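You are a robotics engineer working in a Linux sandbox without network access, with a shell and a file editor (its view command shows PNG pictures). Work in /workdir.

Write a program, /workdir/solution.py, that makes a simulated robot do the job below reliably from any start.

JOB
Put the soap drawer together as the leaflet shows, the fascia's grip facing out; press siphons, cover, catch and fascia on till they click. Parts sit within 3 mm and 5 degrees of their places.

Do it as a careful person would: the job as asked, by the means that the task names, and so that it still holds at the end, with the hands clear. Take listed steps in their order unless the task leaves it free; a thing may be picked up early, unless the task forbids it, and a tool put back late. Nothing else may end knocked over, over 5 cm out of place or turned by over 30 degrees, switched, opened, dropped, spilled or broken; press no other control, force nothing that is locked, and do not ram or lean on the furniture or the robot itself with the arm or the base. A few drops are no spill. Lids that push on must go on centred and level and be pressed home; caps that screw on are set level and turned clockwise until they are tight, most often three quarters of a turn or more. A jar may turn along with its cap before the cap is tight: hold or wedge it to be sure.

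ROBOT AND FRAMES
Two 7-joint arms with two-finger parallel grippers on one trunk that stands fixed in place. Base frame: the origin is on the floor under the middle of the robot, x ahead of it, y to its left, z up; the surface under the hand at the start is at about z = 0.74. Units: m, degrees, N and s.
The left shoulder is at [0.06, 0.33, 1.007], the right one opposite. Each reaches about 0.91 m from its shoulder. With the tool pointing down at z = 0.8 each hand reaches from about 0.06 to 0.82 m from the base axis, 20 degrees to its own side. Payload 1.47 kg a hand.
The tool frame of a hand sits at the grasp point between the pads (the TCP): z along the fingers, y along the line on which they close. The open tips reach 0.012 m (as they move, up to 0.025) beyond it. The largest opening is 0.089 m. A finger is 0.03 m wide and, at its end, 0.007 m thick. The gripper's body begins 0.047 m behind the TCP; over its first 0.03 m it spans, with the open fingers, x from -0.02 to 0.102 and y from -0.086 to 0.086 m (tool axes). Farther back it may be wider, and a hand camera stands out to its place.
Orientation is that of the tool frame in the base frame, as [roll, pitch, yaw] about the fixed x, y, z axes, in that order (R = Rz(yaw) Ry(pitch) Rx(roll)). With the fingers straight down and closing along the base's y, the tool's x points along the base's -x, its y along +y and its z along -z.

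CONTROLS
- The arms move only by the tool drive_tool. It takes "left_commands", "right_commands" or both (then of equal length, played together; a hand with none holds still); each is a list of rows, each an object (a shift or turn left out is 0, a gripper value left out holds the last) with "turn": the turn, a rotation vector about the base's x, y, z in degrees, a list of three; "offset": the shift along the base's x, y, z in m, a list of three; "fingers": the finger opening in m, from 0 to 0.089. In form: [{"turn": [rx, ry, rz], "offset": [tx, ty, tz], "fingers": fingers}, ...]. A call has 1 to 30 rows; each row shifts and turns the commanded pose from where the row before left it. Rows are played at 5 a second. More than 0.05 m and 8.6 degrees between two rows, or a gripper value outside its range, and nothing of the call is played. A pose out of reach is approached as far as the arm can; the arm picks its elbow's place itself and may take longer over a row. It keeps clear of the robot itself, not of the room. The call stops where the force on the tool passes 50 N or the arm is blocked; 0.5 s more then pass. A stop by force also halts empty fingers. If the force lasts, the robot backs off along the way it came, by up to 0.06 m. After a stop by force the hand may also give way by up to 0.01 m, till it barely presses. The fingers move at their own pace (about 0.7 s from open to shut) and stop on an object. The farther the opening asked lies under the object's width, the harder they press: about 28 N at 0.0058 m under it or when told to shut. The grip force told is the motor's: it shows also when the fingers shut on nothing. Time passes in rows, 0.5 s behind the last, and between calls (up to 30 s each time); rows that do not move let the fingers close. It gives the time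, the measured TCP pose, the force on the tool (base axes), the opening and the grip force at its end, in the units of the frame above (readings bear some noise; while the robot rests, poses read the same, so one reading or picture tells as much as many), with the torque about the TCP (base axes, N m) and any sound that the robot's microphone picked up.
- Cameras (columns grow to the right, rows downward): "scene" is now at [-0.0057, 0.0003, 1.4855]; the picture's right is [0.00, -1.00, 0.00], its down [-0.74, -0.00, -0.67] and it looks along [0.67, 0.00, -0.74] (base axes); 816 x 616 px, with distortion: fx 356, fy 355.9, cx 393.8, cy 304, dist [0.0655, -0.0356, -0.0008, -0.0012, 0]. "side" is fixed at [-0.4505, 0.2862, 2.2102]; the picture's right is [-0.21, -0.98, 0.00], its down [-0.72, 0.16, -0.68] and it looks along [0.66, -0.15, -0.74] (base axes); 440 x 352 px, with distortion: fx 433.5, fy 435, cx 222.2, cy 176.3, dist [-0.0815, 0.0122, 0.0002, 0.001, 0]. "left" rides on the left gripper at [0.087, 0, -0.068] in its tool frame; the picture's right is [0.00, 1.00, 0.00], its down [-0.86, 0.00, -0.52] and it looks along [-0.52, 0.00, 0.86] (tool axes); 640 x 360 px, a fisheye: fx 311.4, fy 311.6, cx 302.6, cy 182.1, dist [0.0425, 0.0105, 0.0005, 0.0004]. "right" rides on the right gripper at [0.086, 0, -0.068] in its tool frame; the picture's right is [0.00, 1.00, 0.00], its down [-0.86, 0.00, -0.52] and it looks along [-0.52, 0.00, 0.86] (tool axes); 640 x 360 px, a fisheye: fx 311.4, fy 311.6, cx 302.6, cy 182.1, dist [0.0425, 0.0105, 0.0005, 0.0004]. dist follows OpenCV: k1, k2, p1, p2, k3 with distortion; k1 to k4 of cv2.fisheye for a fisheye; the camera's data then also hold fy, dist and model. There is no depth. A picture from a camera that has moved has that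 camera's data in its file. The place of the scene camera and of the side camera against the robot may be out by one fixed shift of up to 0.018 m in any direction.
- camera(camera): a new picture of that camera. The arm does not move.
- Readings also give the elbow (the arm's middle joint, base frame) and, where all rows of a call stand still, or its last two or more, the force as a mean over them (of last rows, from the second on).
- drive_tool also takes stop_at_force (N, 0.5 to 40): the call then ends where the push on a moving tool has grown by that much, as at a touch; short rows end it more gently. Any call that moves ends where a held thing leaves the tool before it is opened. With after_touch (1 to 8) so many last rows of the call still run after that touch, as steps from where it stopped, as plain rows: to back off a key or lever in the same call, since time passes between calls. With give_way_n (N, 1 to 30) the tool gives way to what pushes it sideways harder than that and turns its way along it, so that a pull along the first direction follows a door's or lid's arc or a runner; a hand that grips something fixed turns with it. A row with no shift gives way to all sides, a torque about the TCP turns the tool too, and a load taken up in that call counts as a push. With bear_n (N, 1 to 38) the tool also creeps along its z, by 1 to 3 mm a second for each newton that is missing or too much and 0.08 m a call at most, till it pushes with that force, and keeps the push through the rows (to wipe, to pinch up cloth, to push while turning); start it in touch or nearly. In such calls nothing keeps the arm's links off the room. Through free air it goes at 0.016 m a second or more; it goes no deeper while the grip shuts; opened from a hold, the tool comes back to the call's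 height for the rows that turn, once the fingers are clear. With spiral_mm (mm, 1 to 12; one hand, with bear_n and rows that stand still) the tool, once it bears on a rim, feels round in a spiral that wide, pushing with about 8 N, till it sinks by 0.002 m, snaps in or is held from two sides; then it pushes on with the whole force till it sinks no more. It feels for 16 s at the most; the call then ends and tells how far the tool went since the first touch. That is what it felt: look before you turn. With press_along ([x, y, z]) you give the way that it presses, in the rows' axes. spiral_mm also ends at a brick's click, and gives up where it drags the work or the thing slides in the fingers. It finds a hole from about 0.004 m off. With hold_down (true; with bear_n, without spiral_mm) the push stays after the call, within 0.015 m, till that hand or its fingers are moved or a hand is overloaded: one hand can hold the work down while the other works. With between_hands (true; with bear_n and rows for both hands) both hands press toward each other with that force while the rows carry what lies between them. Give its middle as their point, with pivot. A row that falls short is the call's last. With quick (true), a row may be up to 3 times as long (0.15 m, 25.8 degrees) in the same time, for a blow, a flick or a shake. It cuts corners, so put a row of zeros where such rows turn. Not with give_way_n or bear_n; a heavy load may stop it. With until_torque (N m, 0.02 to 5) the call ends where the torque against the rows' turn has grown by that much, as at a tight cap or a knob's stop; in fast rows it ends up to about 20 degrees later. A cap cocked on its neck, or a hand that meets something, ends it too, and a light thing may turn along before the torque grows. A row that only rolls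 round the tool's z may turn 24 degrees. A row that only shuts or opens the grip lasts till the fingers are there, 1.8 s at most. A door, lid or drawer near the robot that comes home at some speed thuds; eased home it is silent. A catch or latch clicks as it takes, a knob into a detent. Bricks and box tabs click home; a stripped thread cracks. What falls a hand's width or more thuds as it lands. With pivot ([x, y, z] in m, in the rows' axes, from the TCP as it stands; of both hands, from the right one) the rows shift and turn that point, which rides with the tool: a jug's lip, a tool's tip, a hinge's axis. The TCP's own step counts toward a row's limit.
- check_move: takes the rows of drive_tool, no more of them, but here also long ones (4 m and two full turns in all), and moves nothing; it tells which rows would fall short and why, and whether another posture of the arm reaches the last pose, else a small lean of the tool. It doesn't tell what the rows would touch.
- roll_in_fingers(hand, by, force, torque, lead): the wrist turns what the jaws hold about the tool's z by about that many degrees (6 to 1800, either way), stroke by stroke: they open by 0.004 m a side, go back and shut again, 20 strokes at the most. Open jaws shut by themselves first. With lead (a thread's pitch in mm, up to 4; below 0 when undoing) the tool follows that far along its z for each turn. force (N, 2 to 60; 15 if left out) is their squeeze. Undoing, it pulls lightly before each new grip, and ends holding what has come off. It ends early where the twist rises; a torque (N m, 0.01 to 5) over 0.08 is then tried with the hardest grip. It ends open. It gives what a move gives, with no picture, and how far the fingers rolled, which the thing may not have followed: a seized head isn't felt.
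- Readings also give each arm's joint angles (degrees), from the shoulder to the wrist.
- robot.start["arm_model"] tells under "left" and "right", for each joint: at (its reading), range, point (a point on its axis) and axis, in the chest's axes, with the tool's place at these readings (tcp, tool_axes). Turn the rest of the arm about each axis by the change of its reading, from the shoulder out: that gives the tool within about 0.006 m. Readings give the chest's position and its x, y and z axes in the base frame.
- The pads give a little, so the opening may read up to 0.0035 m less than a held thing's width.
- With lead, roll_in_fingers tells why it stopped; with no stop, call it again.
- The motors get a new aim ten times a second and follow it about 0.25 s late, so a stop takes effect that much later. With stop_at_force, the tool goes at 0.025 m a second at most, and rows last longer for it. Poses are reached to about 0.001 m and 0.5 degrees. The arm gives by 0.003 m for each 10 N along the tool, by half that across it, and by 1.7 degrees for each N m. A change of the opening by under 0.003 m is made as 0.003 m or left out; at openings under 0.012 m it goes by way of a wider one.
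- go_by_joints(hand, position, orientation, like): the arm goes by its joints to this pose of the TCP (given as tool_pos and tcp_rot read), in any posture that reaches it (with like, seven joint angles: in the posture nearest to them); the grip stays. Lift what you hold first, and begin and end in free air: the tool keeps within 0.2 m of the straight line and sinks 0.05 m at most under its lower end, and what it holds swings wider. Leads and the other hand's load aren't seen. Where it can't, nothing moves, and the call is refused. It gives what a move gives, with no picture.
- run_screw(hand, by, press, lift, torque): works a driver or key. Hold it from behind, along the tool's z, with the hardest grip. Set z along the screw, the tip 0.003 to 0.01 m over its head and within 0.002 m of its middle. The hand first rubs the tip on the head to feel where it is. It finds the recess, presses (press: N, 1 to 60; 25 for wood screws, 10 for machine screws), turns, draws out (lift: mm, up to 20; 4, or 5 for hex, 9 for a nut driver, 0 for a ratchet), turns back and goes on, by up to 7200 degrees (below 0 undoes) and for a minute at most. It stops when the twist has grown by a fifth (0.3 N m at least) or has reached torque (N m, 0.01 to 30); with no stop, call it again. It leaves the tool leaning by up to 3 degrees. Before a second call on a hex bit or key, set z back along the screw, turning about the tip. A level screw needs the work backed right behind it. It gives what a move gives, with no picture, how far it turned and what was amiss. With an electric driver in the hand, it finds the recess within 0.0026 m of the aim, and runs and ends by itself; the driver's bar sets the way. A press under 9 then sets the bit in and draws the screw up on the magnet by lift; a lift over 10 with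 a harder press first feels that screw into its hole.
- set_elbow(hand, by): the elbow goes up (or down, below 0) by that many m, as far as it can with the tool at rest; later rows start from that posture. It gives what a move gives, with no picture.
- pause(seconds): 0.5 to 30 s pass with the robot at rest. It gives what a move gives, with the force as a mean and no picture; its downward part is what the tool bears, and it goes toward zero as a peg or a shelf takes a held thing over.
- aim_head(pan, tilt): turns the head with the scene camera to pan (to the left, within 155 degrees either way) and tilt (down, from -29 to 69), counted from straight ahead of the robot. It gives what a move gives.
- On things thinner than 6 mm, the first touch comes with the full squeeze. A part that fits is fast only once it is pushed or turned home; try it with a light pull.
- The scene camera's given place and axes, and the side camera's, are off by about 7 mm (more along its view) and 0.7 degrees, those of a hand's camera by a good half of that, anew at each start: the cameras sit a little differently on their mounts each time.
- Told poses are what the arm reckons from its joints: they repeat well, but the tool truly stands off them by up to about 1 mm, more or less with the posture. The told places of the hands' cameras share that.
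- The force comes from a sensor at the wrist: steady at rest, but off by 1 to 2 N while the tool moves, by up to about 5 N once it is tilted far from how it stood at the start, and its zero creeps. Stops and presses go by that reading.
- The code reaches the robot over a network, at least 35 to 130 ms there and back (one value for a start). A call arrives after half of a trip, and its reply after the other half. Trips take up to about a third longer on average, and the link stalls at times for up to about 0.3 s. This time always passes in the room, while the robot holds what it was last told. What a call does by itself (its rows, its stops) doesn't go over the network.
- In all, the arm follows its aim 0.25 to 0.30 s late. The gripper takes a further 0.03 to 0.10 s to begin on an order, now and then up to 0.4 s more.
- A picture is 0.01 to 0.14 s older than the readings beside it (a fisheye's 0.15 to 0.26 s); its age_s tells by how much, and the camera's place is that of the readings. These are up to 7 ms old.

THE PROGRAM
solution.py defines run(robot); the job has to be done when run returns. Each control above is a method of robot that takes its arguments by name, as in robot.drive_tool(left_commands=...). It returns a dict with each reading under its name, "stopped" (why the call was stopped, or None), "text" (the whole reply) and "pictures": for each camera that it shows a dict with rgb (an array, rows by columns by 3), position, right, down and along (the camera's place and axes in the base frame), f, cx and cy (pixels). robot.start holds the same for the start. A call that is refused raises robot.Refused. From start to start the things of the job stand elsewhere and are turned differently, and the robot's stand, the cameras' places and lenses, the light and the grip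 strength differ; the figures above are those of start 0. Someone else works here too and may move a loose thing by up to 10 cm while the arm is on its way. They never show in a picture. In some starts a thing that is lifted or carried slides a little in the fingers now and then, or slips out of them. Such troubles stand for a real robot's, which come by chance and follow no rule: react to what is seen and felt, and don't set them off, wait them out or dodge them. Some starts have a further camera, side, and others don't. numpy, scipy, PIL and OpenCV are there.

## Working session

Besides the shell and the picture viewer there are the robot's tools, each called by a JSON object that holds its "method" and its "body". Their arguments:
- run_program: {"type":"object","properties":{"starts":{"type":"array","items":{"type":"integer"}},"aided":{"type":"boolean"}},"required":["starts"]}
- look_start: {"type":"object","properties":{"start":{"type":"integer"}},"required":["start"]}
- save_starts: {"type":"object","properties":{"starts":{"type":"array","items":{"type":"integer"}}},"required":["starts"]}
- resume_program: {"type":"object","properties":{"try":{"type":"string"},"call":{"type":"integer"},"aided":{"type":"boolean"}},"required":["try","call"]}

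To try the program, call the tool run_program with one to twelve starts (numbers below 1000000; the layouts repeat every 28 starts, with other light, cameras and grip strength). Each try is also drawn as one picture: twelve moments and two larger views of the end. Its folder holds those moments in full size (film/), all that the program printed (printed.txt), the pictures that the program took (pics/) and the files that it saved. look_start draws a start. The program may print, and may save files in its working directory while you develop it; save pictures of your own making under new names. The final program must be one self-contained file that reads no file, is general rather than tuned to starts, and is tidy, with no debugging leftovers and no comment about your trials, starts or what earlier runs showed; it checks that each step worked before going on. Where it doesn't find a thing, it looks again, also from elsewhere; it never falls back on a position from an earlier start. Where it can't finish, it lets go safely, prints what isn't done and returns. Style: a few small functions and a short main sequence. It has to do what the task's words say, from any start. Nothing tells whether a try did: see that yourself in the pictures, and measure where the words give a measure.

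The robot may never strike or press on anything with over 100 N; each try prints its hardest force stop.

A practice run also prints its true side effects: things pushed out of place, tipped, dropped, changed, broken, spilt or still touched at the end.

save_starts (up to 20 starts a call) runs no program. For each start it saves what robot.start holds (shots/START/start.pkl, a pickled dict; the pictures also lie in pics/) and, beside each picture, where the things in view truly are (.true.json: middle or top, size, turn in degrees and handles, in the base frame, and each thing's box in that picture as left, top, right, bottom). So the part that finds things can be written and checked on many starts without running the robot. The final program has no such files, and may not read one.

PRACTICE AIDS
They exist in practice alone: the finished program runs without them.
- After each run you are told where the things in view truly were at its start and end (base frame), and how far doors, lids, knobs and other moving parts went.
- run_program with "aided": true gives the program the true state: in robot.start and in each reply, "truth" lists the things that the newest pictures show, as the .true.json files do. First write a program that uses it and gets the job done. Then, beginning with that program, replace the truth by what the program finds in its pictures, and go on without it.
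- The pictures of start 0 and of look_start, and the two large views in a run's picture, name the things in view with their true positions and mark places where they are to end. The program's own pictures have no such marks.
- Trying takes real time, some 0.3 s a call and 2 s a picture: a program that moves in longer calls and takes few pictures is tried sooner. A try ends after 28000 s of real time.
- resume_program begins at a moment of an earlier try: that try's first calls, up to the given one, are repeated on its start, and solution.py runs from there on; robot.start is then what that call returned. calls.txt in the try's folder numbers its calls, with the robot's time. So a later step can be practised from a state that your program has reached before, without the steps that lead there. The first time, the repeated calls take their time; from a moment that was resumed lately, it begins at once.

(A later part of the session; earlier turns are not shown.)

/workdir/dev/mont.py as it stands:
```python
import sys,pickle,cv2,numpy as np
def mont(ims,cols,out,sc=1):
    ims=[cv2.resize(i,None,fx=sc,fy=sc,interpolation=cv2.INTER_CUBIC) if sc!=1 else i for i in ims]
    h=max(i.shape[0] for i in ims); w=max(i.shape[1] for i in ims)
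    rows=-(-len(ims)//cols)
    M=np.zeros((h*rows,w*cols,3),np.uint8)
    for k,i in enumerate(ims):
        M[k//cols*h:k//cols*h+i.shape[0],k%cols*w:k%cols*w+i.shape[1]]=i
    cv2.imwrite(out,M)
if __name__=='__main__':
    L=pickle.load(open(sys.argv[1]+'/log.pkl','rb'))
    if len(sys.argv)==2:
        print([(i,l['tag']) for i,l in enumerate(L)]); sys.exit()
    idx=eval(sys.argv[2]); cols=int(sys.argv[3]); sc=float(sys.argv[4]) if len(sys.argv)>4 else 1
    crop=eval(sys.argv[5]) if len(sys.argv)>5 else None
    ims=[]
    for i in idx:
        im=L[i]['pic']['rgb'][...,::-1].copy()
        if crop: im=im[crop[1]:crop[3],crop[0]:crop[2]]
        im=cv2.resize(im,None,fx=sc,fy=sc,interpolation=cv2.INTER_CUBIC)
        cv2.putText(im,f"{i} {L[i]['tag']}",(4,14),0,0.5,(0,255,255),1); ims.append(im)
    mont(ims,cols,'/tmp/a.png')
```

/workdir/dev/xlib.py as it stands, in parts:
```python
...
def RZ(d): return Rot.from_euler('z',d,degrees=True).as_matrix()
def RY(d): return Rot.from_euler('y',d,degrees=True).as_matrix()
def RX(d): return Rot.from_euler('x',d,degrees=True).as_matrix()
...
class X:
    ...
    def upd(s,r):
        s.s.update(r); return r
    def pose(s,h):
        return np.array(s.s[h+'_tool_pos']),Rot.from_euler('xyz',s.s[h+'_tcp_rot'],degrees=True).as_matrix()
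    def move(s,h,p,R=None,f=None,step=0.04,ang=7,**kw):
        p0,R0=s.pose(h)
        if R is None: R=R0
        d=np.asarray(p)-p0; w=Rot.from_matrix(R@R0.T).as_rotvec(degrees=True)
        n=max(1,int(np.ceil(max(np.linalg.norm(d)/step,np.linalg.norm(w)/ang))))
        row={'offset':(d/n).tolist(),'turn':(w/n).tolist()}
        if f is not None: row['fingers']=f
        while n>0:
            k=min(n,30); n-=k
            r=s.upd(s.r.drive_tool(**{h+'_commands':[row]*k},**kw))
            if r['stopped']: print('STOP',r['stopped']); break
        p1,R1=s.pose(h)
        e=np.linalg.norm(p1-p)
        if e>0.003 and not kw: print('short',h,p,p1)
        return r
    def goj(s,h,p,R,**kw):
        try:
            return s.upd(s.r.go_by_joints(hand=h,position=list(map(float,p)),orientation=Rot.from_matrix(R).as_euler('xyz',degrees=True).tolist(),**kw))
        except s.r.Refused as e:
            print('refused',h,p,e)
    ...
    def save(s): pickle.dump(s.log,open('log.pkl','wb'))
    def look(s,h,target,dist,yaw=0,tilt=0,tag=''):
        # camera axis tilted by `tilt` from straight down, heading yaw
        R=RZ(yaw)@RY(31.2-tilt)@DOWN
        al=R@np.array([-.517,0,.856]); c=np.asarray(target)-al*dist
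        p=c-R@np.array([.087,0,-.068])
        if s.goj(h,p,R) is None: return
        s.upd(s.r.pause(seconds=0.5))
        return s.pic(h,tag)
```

View /tmp/b.png

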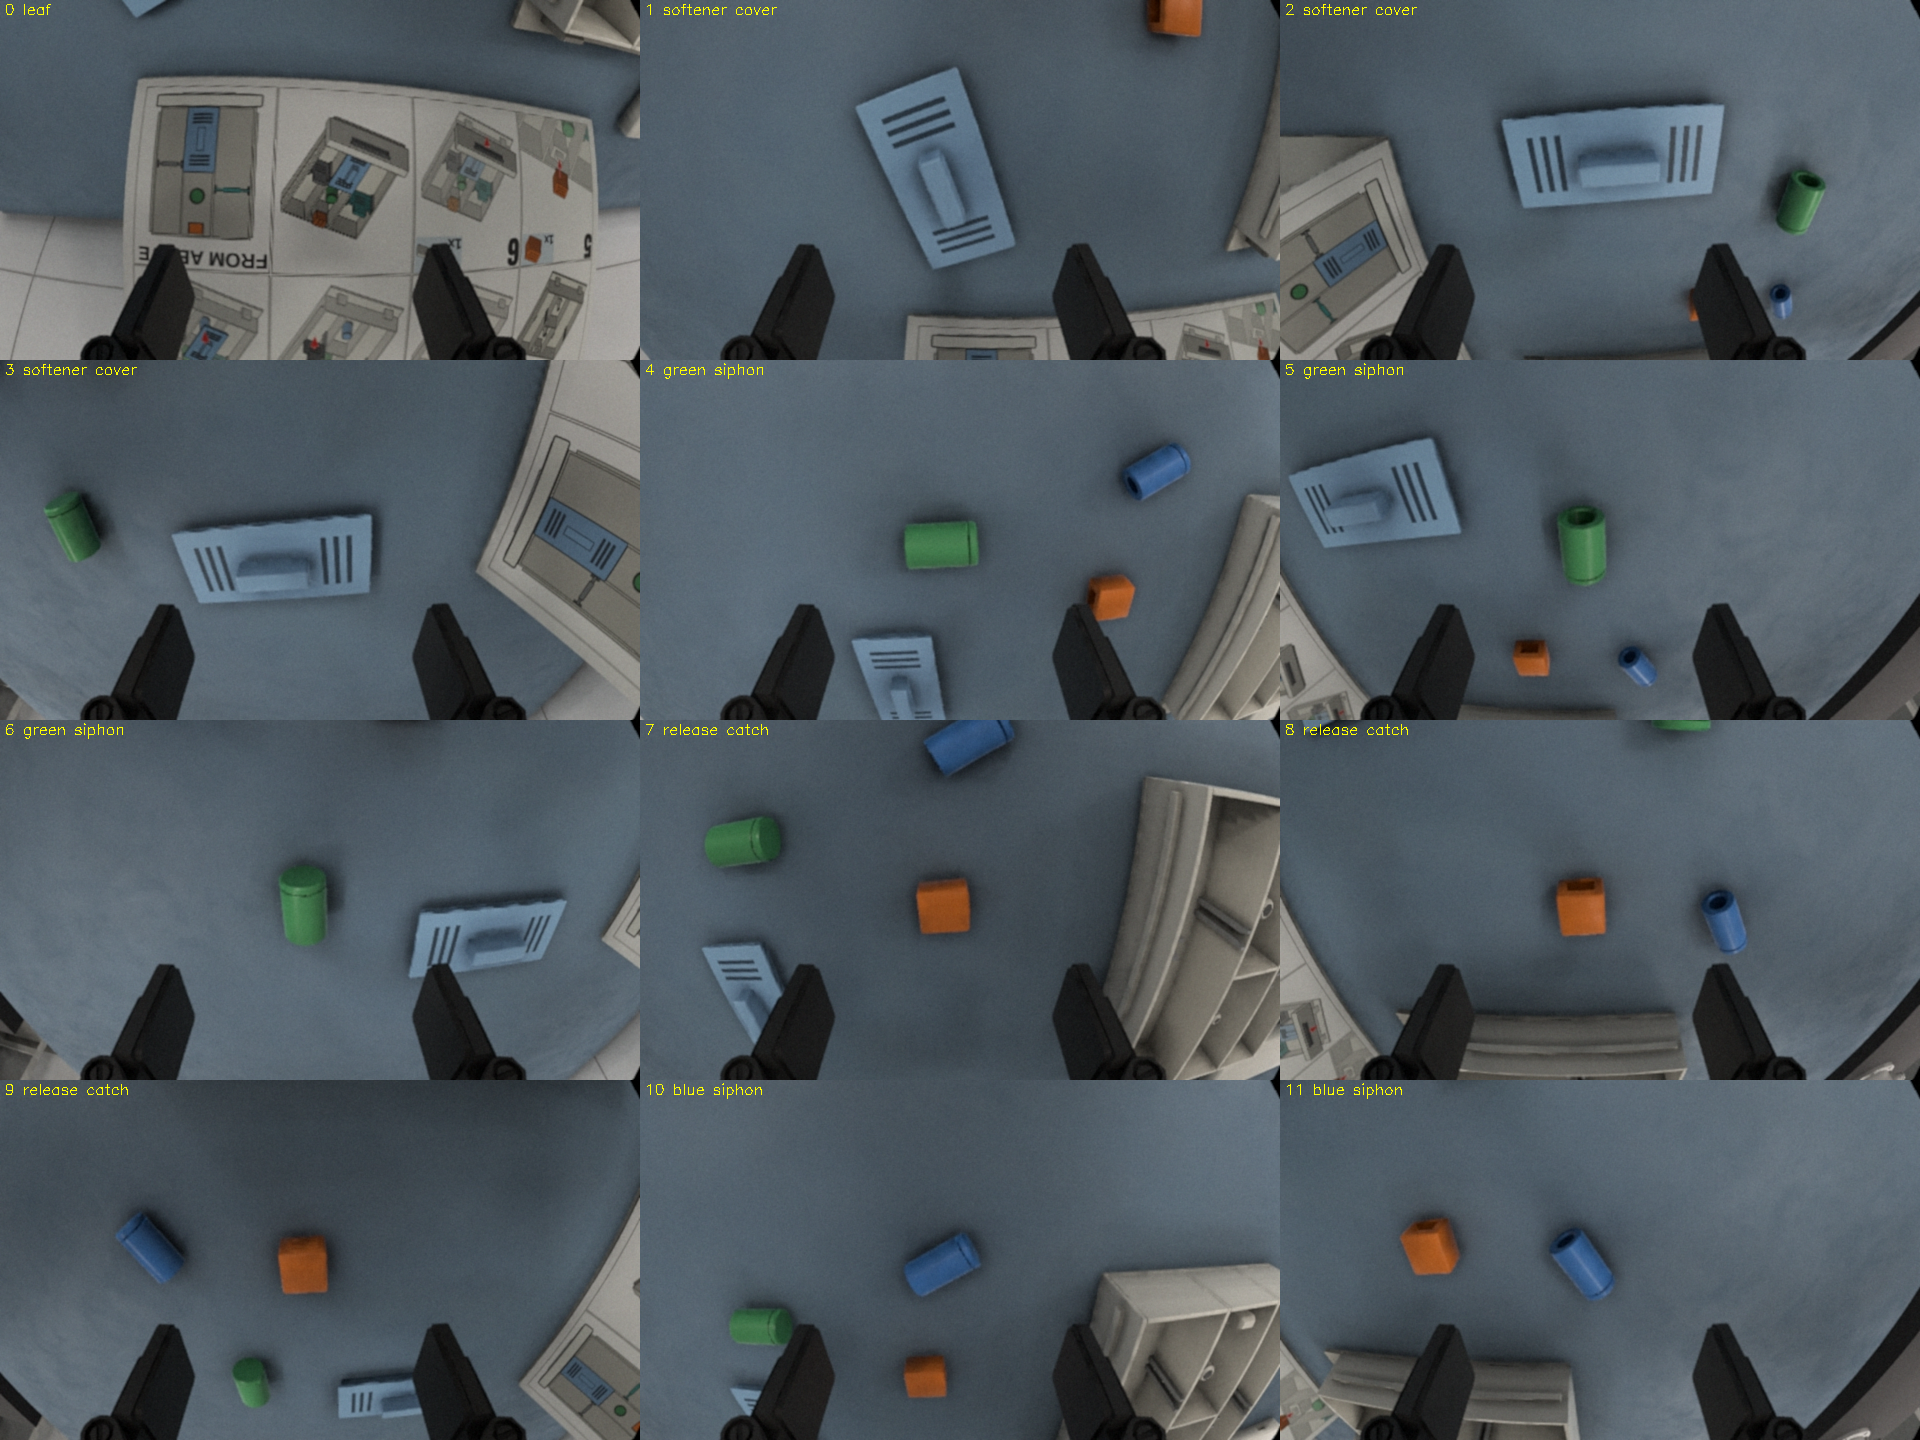

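View /tmp/a.png

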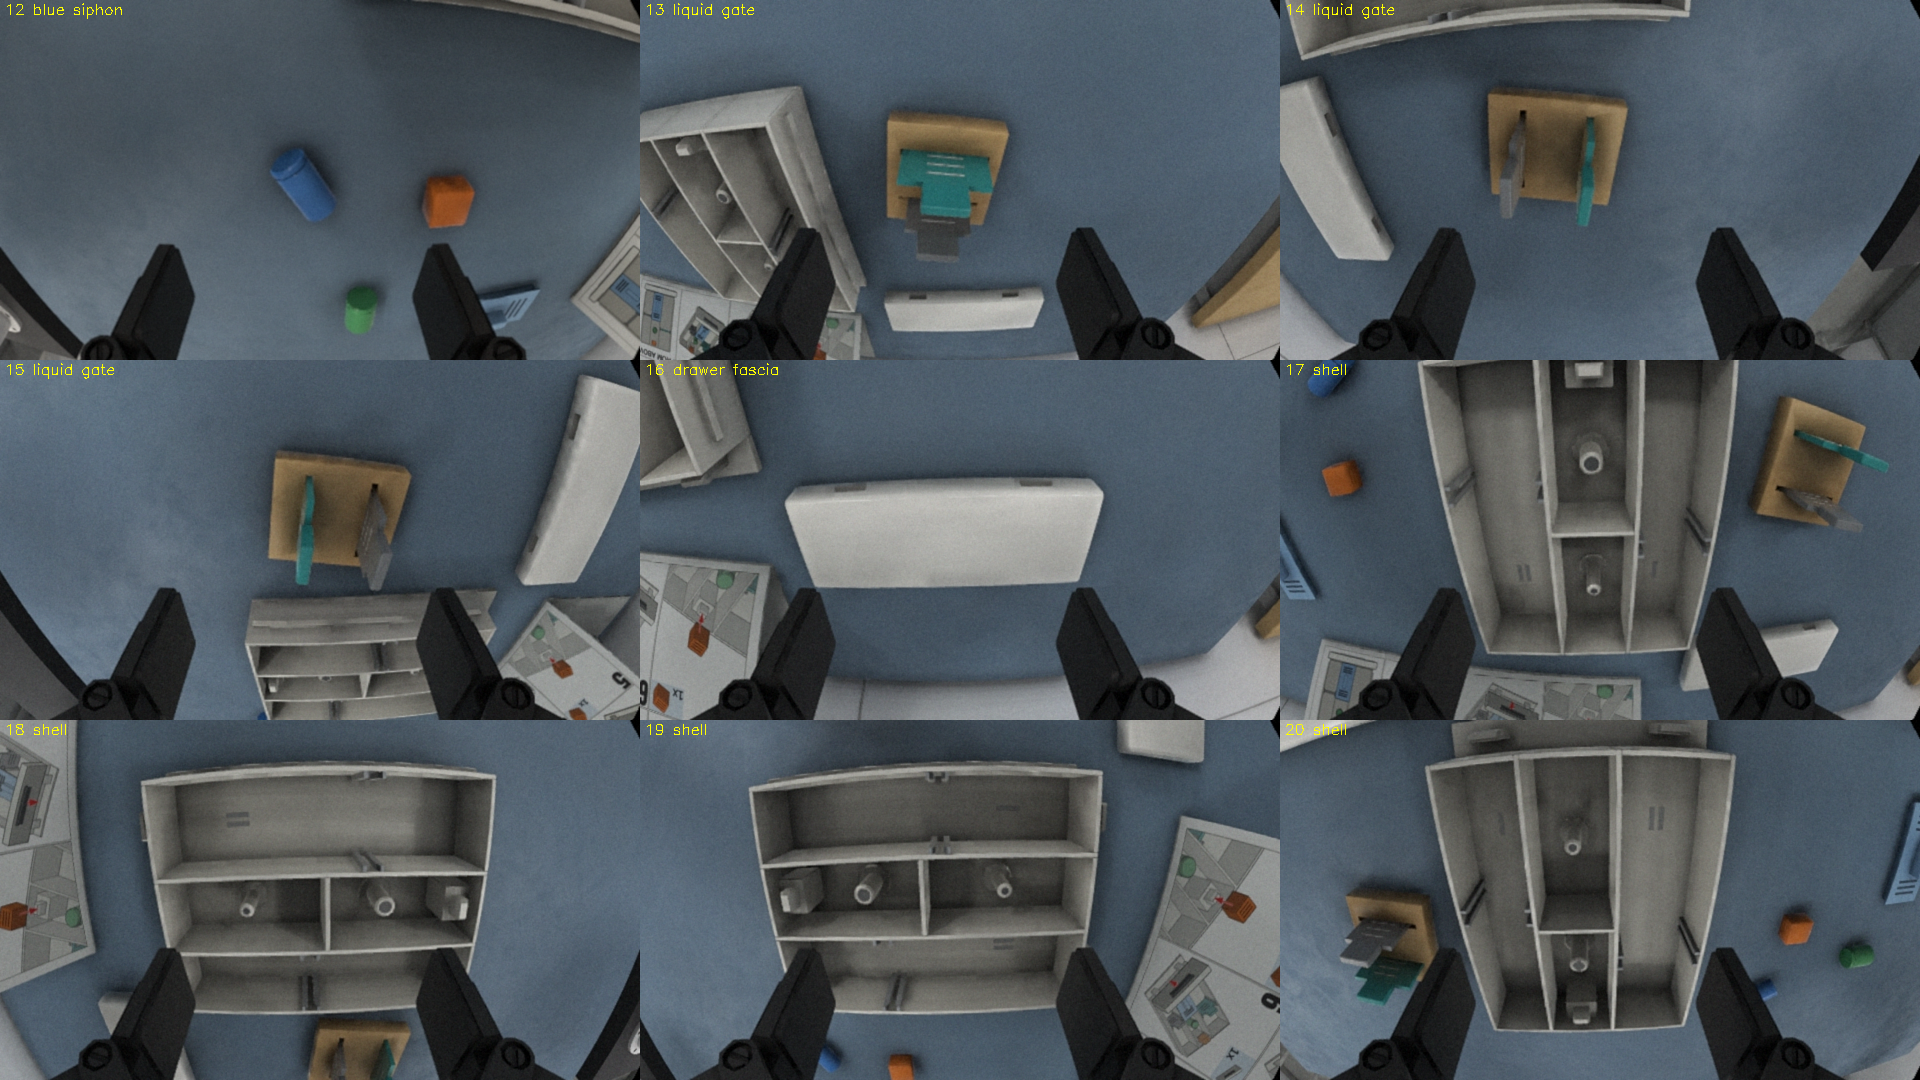

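```bash
cd /workdir/dev; cat > e1.py <<'E'
def run(robot):
    x=X(robot)
    T={t['name']:t for t in robot.start['truth']}
    t=T['soap drawer shell']; c=np.array(t['centre']); Rs=RZ(t['yaw'])
    x.move('right',[0.3,-0.45,1.05])
    for yaw,tilt in ((0,0),(0,30),(-45,15),(-90,5),(-90,30),(-135,25),(45,15),(90,10),(90,35),(135,30),(180,30)):
        x.look('left',c+[0,0,0.026],0.22,yaw,tilt,'shell')
    for loc in ((0,-0.11,0),(0.055,-0.11,0),(-0.055,-0.11,0)):
        for yaw,tilt,d in ((0,0,0.17),(0,45,0.17)):
            x.look('left',c+Rs@loc,d,yaw+t['yaw']+90,tilt,'front')
    for loc in ((0,-0.05,0.02),(0,0.04,0.02),(0,0.11,0.02),(-0.055,0.04,0.02),(0.055,-0.01,0.02)):
        for yaw,tilt,d in ((0,0,0.135),(-90,0,0.135),(0,25,0.14)):
            x.look('left',c+Rs@loc,d,yaw+t['yaw']+90,tilt,'in')
    x.move('left',[0.45,0.3,1.05]); x.move('left',[0.3,0.45,1.05])
    for yaw,tilt in ((0,0),(0,30),(-45,15),(-90,5),(45,15),(90,10),(90,35),(135,30)):
        x.look('right',c+[0,0,0.026],0.22,yaw,tilt,'shell')
    x.save()
E
cat xlib.py e1.py > ../solution.py
```

```text
(no output)
```

{"method": "run_program", "body": {"starts": [9], "aided": true}}

```text
start 9: the program ran to its end; ended at 144 s after 105 calls; force stops 1, the hardest at 50 N; side effects: none; picture: runs/005_start9/film.png
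truly, at the start (base frame, m): soap drawer shell middle [0.565, 0.086, 0.766], turned -89.0 degrees; liquid gate middle [0.644, 0.422, 0.778], turned -101.0 degrees; prewash divider middle [0.687, 0.413, 0.778], turned -101.0 degrees; blue siphon middle [0.597, 0.289, 0.75], turned -123.0 degrees; green siphon middle [0.65, -0.083, 0.752], turned 176.0 degrees; softener cover middle [0.537, -0.113, 0.753], turned 24.0 degrees; release catch middle [0.441, -0.179, 0.749], turned -73.0 degrees; drawer fascia middle [0.759, 0.169, 0.751], turned 80.0 degrees; slotted block middle [0.665, 0.417, 0.749], turned -11.0 degrees
truly, at the end (base frame, m): soap drawer shell middle [0.697, 0.184, 0.766], turned 29.0 degrees; liquid gate middle [0.644, 0.422, 0.778], turned -101.0 degrees; prewash divider middle [0.687, 0.413, 0.778], turned -101.0 degrees; blue siphon middle [0.595, 0.295, 0.75], turned 154.0 degrees; green siphon middle [0.834, -0.023, 0.752], turned -90.0 degrees; softener cover middle [0.648, -0.199, 0.753], turned -20.0 degrees; release catch middle [0.441, -0.179, 0.749], turned -73.0 degrees; drawer fascia middle [0.815, 0.35, 0.751], turned 37.0 degrees; soap drawer leaflet middle [0.965, 0.029, 0.873], turned -92.0 degrees; slotted block middle [0.665, 0.417, 0.749], turned -11.0 degrees
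refused left [0.6045 0.086  0.9088] it found no way there; nothing moved
refused left [0.6443 0.0874 0.8178] it found no way there; nothing moved
refused left [0.7143 0.0886 0.8178] it found no way there; nothing moved
refused left [0.6757 0.0486 0.8178] it found no way there; nothing moved
refused left [0.6434 0.1424 0.8178] it found no way there; nothing moved
refused left [0.5953 0.0315 0.8178] it found no way there; nothing moved
refused right [0.6045 0.086  0.9088] it found no way there; nothing moved
refused right [0.5706 0.0916 0.915 ] it found no way there; nothing moved
refused right [0.565  0.1046 0.9138] it found no way there; nothing moved
```

```bash
cd /workdir/runs/005_start9; python3 /workdir/dev/mont.py . ; python3 - <<'E'
import pickle
for i,l in enumerate(pickle.load(open('log.pkl','rb'))):
    h=l['cam'];s=l['state']; t=[t for t in s['truth'] if 'shell' in t['name']]
    print(i,l['tag'],s[h+'_tool_pos'],s[h+'_joint angles'],(t[0]['centre'][:2],t[0]['yaw']) if t else '')
E
```

```text
[(0, 'shell'), (1, 'shell'), (2, 'shell'), (3, 'shell'), (4, 'shell'), (5, 'shell'), (6, 'shell'), (7, 'shell'), (8, 'shell'), (9, 'shell'), (10, 'front'), (11, 'front'), (12, 'front'), (13, 'front'), (14, 'front'), (15, 'front'), (16, 'in'), (17, 'in'), (18, 'in'), (19, 'in'), (20, 'in'), (21, 'in'), (22, 'in'), (23, 'in'), (24, 'in'), (25, 'in'), (26, 'shell'), (27, 'shell'), (28, 'shell'), (29, 'shell'), (30, 'shell')]
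0 shell [0.5407, 0.0855, 0.9127] [8.6, 17.8, 20.3, 104.4, -6.5, 60.1, -148.6] ([0.565, 0.086], -89.0)
1 shell [0.5708, 0.0806, 0.9148] [-8.7, 52.0, 63.4, 71.9, -44.0, 97.8, -174.5] ([0.565, 0.086], -89.0)
2 shell [0.5652, 0.0571, 0.9116] [40.9, 36.1, -5.8, 76.3, -17.6, 84.1, 130.0] ([0.565, 0.086], -89.0)
3 shell [0.5649, 0.1097, 0.9129] [26.4, 18.6, -2.7, 102.1, -0.3, 59.9, 113.9] ([0.565, 0.086], -89.0)
4 shell [0.5743, 0.0957, 0.9143] [18.4, 19.6, 9.3, 101.3, -10.7, 57.9, 77.7] ([0.565, 0.086], -89.0)
5 shell [0.5701, 0.0917, 0.9152] [-22.9, 38.1, 55.9, 91.0, -16.1, 71.2, -101.4] ([0.565, 0.086], -89.0)
6 shell [0.5652, 0.1044, 0.9136] [-22.6, 19.5, 43.8, 111.3, 9.0, 47.8, -77.0] ([0.565, 0.086], -89.0)
7 shell [0.5654, 0.0516, 0.9102] [5.5, 27.6, 30.3, 93.0, -18.4, 65.8, -48.9] ([0.565, 0.086], -89.0)
8 shell [0.582, 0.0691, 0.9131] [24.5, 23.7, 2.3, 94.8, -0.6, 60.6, -18.2] ([0.565, 0.086], -89.0)
9 shell [0.5892, 0.0862, 0.9131] [49.9, 26.4, -30.3, 95.0, 14.5, 61.5, 15.5] ([0.565, 0.086], -89.0)
10 front [0.4942, 0.0848, 0.8328] [-10.6, 47.7, 47.3, 86.7, -15.8, 85.7, -139.9] ([0.493, 0.031], -102.0)
11 front [0.4358, 0.0835, 0.8412] [31.4, 2.1, 3.6, 141.1, -18.4, 26.9, -128.3] ([0.493, 0.031], -102.0)
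12 front [0.4953, 0.0298, 0.833] [-2.5, 51.9, 45.9, 78.6, -15.2, 87.2, -136.4] ([0.495, 0.028], -102.0)
13 front [0.4368, 0.0288, 0.841] [30.8, 7.9, 9.9, 133.5, -21.2, 30.0, -120.9] ([0.495, 0.028], -102.0)
14 front [0.4933, 0.1401, 0.8332] [-18.5, 43.9, 48.3, 93.1, -16.5, 84.5, -144.3] ([0.5, 0.051], -105.0)
15 front [0.4753, 0.1311, 0.804] [-7.2, 34.0, 36.8, 104.6, -16.5, 71.7, -142.8] ([0.496, 0.045], -105.0)
16 in [0.5541, 0.0859, 0.8181] [-2.8, 58.4, 42.6, 66.0, -19.0, 93.5, -143.4] ([0.498, 0.038], -105.0)
17 in [0.5162, 0.0462, 0.8178] [48.0, 39.3, -8.7, 87.8, -18.1, 75.3, 139.1] ([0.586, 0.007], -27.0)
18 in [0.5346, 0.0857, 0.836] [-15.3, 34.8, 48.6, 104.4, -26.2, 59.7, -135.0] ([0.525, -0.009], -59.0)
19 in [0.6054, 0.0476, 0.8178] [48.2, 56.8, -21.3, 60.7, -7.6, 82.9, 126.1] ([0.676, 0.16], 84.0)
20 in [0.6248, 0.0871, 0.8359] [-5.4, 47.8, 40.9, 79.4, -28.3, 69.5, -140.6] ([0.702, 0.086], 43.0)
21 in [0.695, 0.0883, 0.8355] [5.5, 63.8, 36.3, 46.0, -29.7, 83.0, -148.2] ([0.702, 0.086], 43.0)
22 in [0.6047, 0.1019, 0.8177] [48.4, 49.1, -24.0, 75.8, -9.0, 74.5, 124.1] ([0.731, 0.14], 34.0)
23 in [0.6241, 0.1416, 0.8363] [63.7, 67.5, -77.5, 82.5, 64.3, 87.7, 166.7] ([0.697, 0.184], 29.0)
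24 in [0.5562, -0.0087, 0.8177] [65.0, 62.0, -42.2, 60.7, 11.5, 86.2, 123.5] ([0.697, 0.184], 29.0)
25 in [0.576, 0.0318, 0.8359] [14.4, 37.6, 18.9, 87.2, -9.0, 62.4, -144.4] ([0.697, 0.184], 29.0)
26 shell [0.541, 0.0857, 0.9128] [35.5, 36.6, 7.3, 74.7, -3.7, 69.9, -137.3] ([0.697, 0.184], 29.0)
27 shell [0.5707, 0.0799, 0.9151] [32.8, 43.4, 0.8, 63.5, 15.7, 76.8, -105.6] ([0.697, 0.184], 29.0)
28 shell [0.565, 0.0567, 0.9108] [20.1, 26.4, 13.5, 97.8, 23.5, 44.6, -73.6] ([0.697, 0.184], 29.0)
29 shell [0.5652, 0.0517, 0.9094] [61.2, 37.9, -35.4, 80.5, 26.2, 67.2, 112.1] ([0.697, 0.184], 29.0)
30 shell [0.5819, 0.0688, 0.9119] [41.9, 41.0, -6.4, 67.7, 3.1, 71.5, 81.3] ([0.697, 0.184], 29.0)
```

```bash
cd /workdir/dev; python3 - <<'E'
s=open('xlib.py').read()
s=s.replace("""        if s.goj(h,p,R) is None: return
        s.upd(s.r.pause(seconds=0.5))
""","""        p0,R0=s.pose(h)
        if p0[2]<0.97: s.move(h,[p0[0],p0[1],0.98])
        if s.goj(h,[p[0],p[1],max(p[2],0.98)],R) is None: return
        s.move(h,p,R,step=0.03)
        s.upd(s.r.pause(seconds=0.5))
""")
open('xlib.py','w').write(s)
E
cat > e1.py <<'E'
def run(robot):
    x=X(robot)
    T={t['name']:t for t in robot.start['truth']}
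    t=T['soap drawer shell']; c=np.array(t['centre']); Rs=RZ(t['yaw'])
    x.move('right',[0.3,-0.45,1.05])
    for yaw,tilt in ((0,5),(0,30),(-45,15),(-90,5),(-90,30),(-135,25),(45,15),(90,10),(90,35),(135,30),(180,30)):
        x.look('left',c+[0,0,0.026],0.22,yaw,tilt,'shell')
    for loc in ((0,-0.11,0),(0.055,-0.11,0),(-0.055,-0.11,0)):
        for yaw,tilt,d in ((0,0,0.17),(0,45,0.17)):
            x.look('left',c+Rs@loc,d,yaw+t['yaw']+90,tilt,'front')
    for loc in ((0,-0.05,0.02),(0,0.04,0.02),(0,0.10,0.02),(-0.055,0.02,0.02),(0.055,-0.01,0.02)):
        for yaw,tilt,d in ((0,5,0.14),(-90,5,0.14),(0,30,0.14)):
            x.look('left',c+Rs@loc,d,yaw+t['yaw']+90,tilt,'in')
    x.move('left',[0.45,0.3,1.05]); x.move('left',[0.3,0.45,1.05])
    for yaw,tilt in ((0,5),(0,30),(-45,15),(-90,5),(45,15),(90,10),(90,35),(135,30)):
        x.look('right',c+[0,0,0.026],0.22,yaw,tilt,'shell')
    x.save()
E
cat xlib.py e1.py > ../solution.py
```

```text
(no output)
```

{"method": "run_program", "body": {"starts": [9], "aided": true}}

```text
start 9: the program ran to its end; ended at 235 s after 165 calls; force stops 0; side effects: none; picture: runs/006_start9/film.png
truly, at the start (base frame, m): soap drawer shell middle [0.565, 0.086, 0.766], turned -89.0 degrees; liquid gate middle [0.644, 0.422, 0.778], turned -101.0 degrees; prewash divider middle [0.687, 0.413, 0.778], turned -101.0 degrees; blue siphon middle [0.597, 0.289, 0.75], turned -123.0 degrees; green siphon middle [0.65, -0.083, 0.752], turned 176.0 degrees; softener cover middle [0.537, -0.113, 0.753], turned 24.0 degrees; release catch middle [0.441, -0.179, 0.749], turned -73.0 degrees; drawer fascia middle [0.759, 0.169, 0.751], turned 80.0 degrees; slotted block middle [0.665, 0.417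, 0.749], turned -11.0 degrees
truly, at the end (base frame, m): soap drawer shell middle [0.565, 0.086, 0.766], turned -89.0 degrees; liquid gate middle [0.644, 0.422, 0.778], turned -101.0 degrees; prewash divider middle [0.687, 0.413, 0.778], turned -101.0 degrees; blue siphon middle [0.597, 0.289, 0.75], turned -123.0 degrees; green siphon middle [0.65, -0.083, 0.752], turned 176.0 degrees; softener cover middle [0.537, -0.113, 0.753], turned 24.0 degrees; release catch middle [0.441, -0.179, 0.749], turned -73.0 degrees; drawer fascia middle [0.759, 0.169, 0.751], turned 80.0 degrees; soap drawer leaflet middle [0.941, 0.032, 0.873], turned -91.0 degrees; slotted block middle [0.665, 0.417, 0.749], turned -11.0 degrees
refused left [np.float64(0.5941292954028111), np.float64(0.086), 0.98] it found no way there; nothing moved
refused left [np.float64(0.6409940047552697), np.float64(0.0873264802871585), 0.98] it found no way there; nothing moved
refused left [np.float64(0.7009848664646532), np.float64(0.0883736246733955), 0.98] it found no way there; nothing moved
refused left [np.float64(0.6656131535453063), np.float64(0.05174514369471433), 0.98] it found no way there; nothing moved
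refused left [np.float64(0.6200371684980912), np.float64(0.14196905539201435), 0.98] it found no way there; nothing moved
refused left [np.float64(0.5919615023515007), np.float64(0.03146223673169281), 0.98] it found no way there; nothing moved
refused right [np.float64(0.5941292954028111), np.float64(0.086), 0.98] it found no way there; nothing moved
refused right [np.float64(0.5705790419025533), np.float64(0.09157904190255325), 0.98] it found no way there; nothing moved
refused right [np.float64(0.565), np.float64(0.10458032982777454), 0.98] it found no way there; nothing moved
```

```bash
cd /workdir/runs/006_start9; python3 /workdir/dev/mont.py . ; python3 /workdir/dev/mont.py . "[10,11,13,15,16,17,18,19,21]" 3
```

```text
[(0, 'shell'), (1, 'shell'), (2, 'shell'), (3, 'shell'), (4, 'shell'), (5, 'shell'), (6, 'shell'), (7, 'shell'), (8, 'shell'), (9, 'shell'), (10, 'front'), (11, 'front'), (12, 'front'), (13, 'front'), (14, 'front'), (15, 'front'), (16, 'in'), (17, 'in'), (18, 'in'), (19, 'in'), (20, 'in'), (21, 'in'), (22, 'in'), (23, 'in'), (24, 'in'), (25, 'in'), (26, 'shell'), (27, 'shell'), (28, 'shell'), (29, 'shell'), (30, 'shell')]
```

View /tmp/a.png

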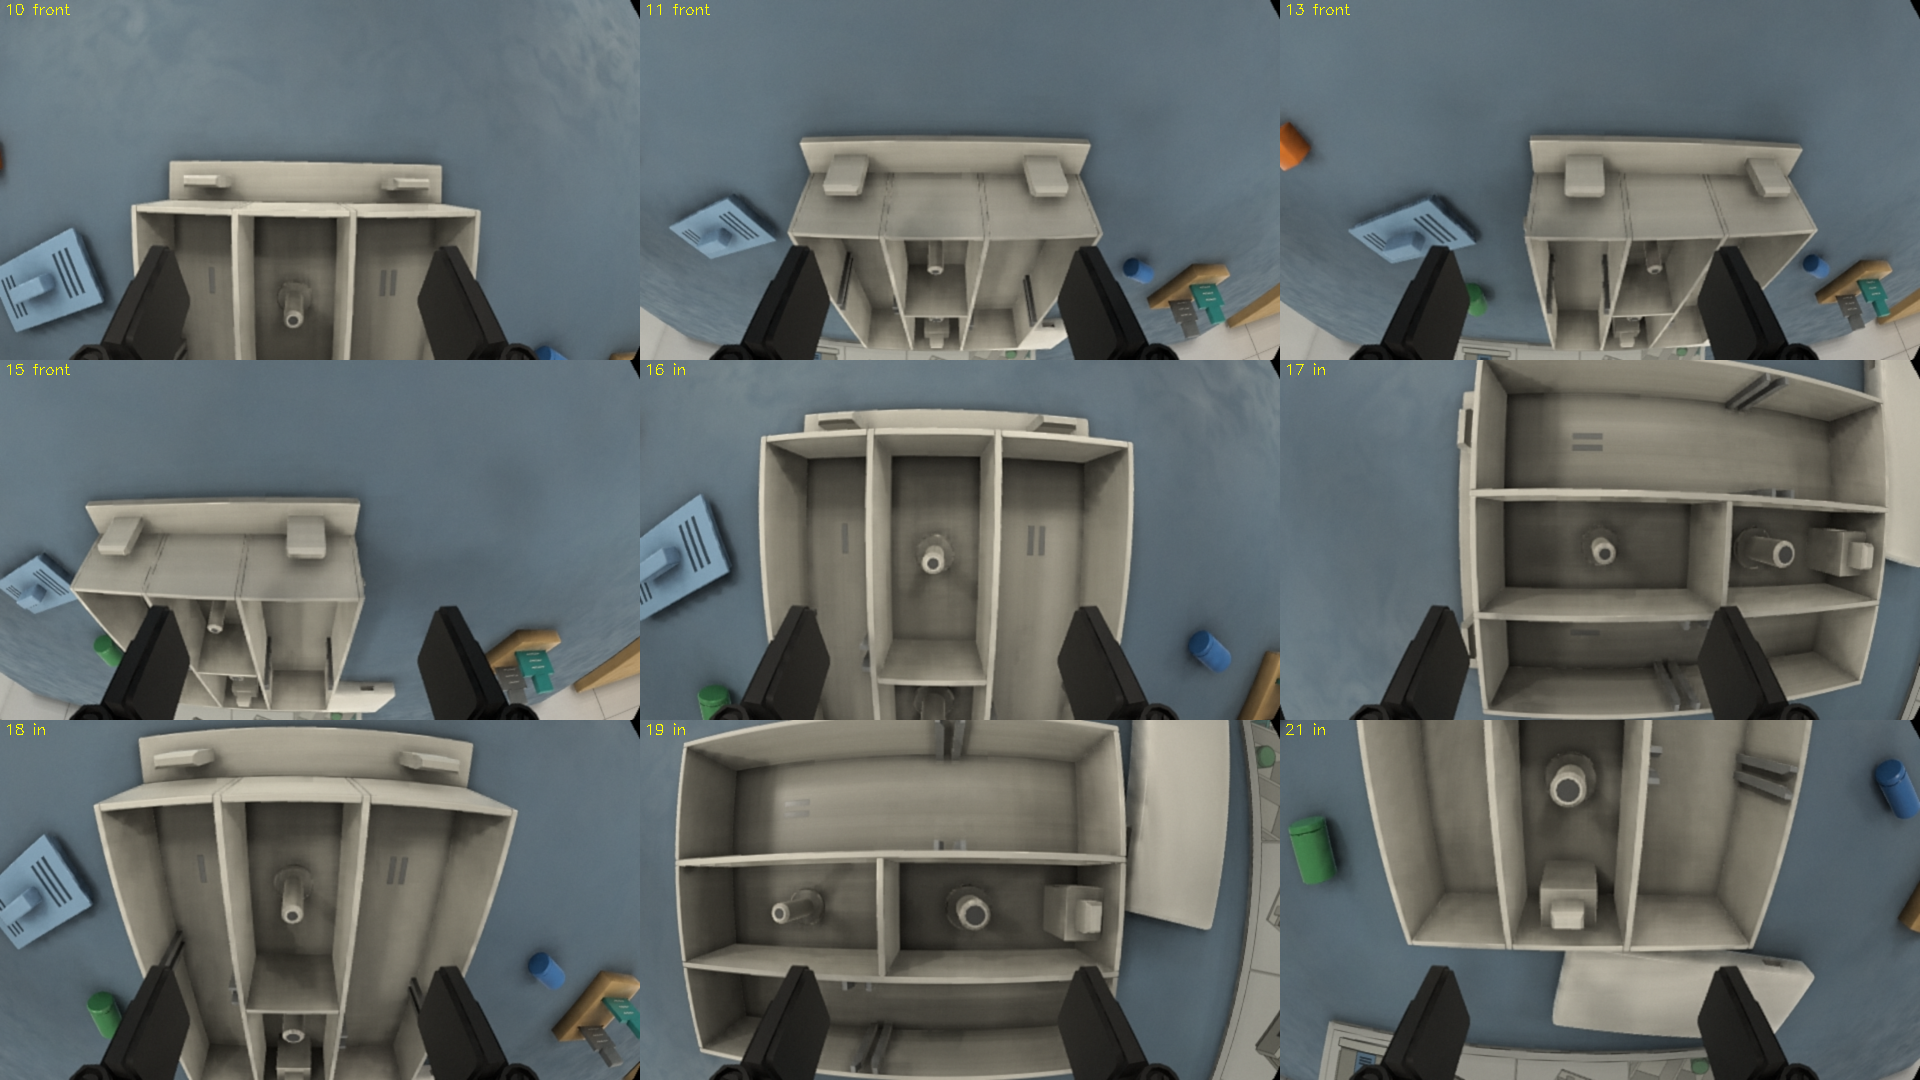

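```bash
cd /workdir/dev; cat > geo.py <<'E'
import numpy as np, cv2, pickle
from scipy.spatial.transform import Rotation as Rot
from xlib import RZ,RX,RY,U
from mont import mont
def campose(P,m=None):
    R=np.array([P['right'],P['down'],P['along']],float).T
    u,_,vt=np.linalg.svd(R); R=u@vt
    p=np.array(P['position'],float)
    if m is not None:
        p=p+R@m[:3]; R=R@Rot.from_rotvec(m[3:6]).as_matrix()
    return p,R
def proj(P,X,m=None):
    p,R=campose(P,m)
    c=(X-p)@R
    k=P['dist']; fs=1; dc=(0,0)
    if m is not None and len(m)>6: fs=1+m[6]; dc=m[7:9]
    if P['model']=='fisheye':
        r=np.hypot(c[...,0],c[...,1])+1e-12; th=np.arctan2(r,c[...,2]); t2=th*th
        s=th*(1+t2*(k[0]+t2*(k[1]+t2*(k[2]+t2*k[3]))))/r
        x,y=c[...,0]*s,c[...,1]*s
    else:
        a,b=c[...,0]/c[...,2],c[...,1]/c[...,2]; r2=a*a+b*b
        s=1+r2*(k[0]+r2*(k[1]+r2*k[4]))
        x=a*s+2*k[2]*a*b+k[3]*(r2+2*a*a); y=b*s+k[2]*(r2+2*b*b)+2*k[3]*a*b
    return np.stack([P['f']*fs*x+P['cx']+dc[0],P['fy']*fs*y+P['cy']+dc[1]],-1)
def rect(P,o,ex,ey,xr,yr,res=0.0002,m=None,grid=0.01):
    xs=np.arange(xr[0],xr[1]+1e-9,res); ys=np.arange(yr[1],yr[0]-1e-9,-res)
    X=np.asarray(o)+xs[None,:,None]*np.asarray(ex)+ys[:,None,None]*np.asarray(ey)
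    uv=proj(P,X,m).astype(np.float32)
    im=cv2.remap(P['rgb'][...,::-1].copy(),uv[...,0],uv[...,1],cv2.INTER_CUBIC)
    if grid:
        o_=im.copy()
        for g in np.arange(np.ceil(xr[0]/grid),xr[1]/grid):
            c=int(round((g*grid-xr[0])/res)); cv2.line(o_,(c,0),(c,9999),(0,0,255),1); cv2.putText(im,'%d'%round(g*grid*1000),(c+2,10),0,0.35,(0,255,255))
        for g in np.arange(np.ceil(yr[0]/grid),yr[1]/grid):
            c=int(round((yr[1]-g*grid)/res)); cv2.line(o_,(0,c),(9999,c),(0,0,255),1); cv2.putText(im,'%d'%round(g*grid*1000),(2,c-2),0,0.35,(0,255,255))
        im=cv2.addWeighted(im,0.75,o_,0.25,0)
    return im
def load(d): return pickle.load(open('/workdir/runs/'+d+'/log.pkl','rb'))
E
cat > /tmp/a.py <<'E'
from geo import *
L=load('006_start9'); R=RZ(-89); o=np.array([0.565,0.086,0.792])
mont([rect(L[i]['pic'],o,R[:,0],R[:,1],(-.1,.1),(-.13,.13),0.0003) for i in (0,3)],2,'/tmp/a.png')
E
PYTHONPATH=. python3 /tmp/a.py
```

```text
Traceback (most recent call last):
  File "/tmp/a.py", line 1, in <module>
    from geo import *
  File "/workdir/dev/geo.py", line 1, in <module>
    import numpy as np, cv2, pickle
ModuleNotFoundError: No module named 'cv2'
```

View /tmp/a.png

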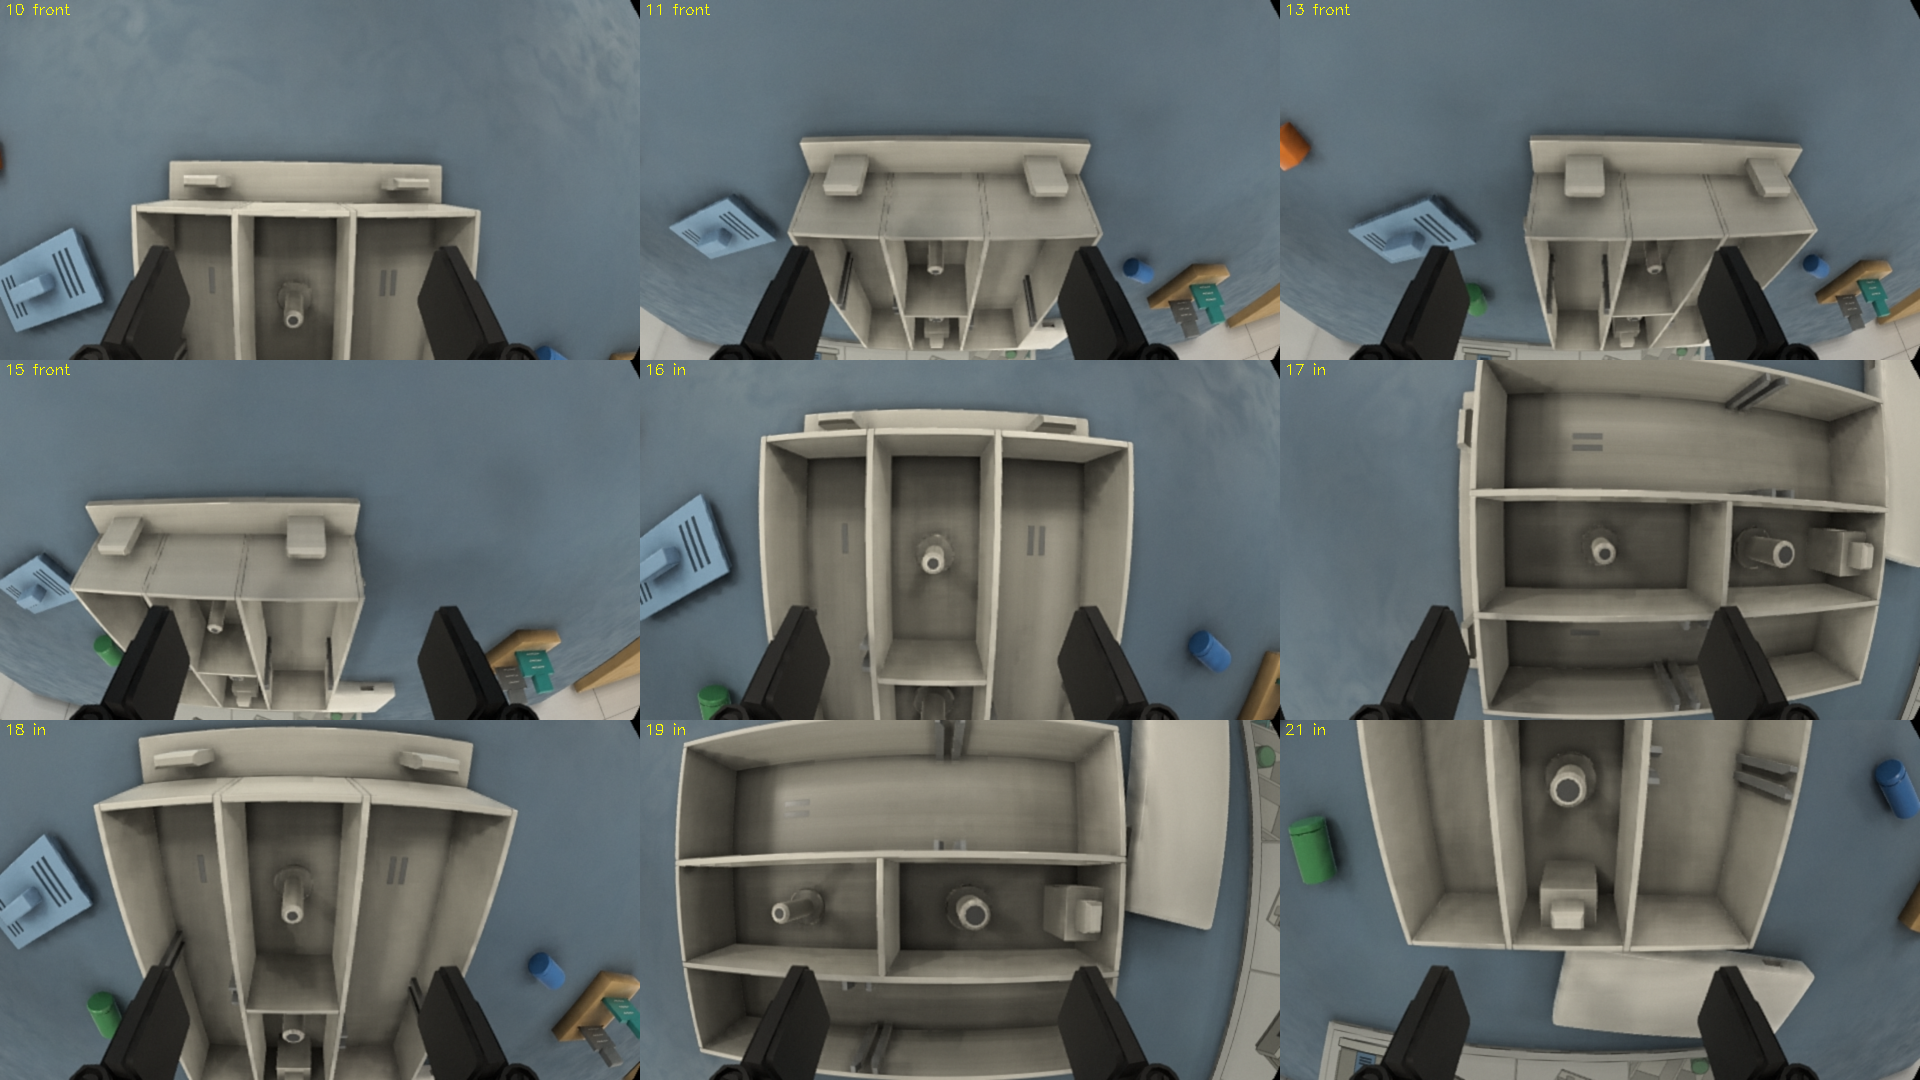

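```bash
cd /workdir/dev; rm /tmp/a.png; python3 - < /tmp/a.py
```

```text
(no output)
```

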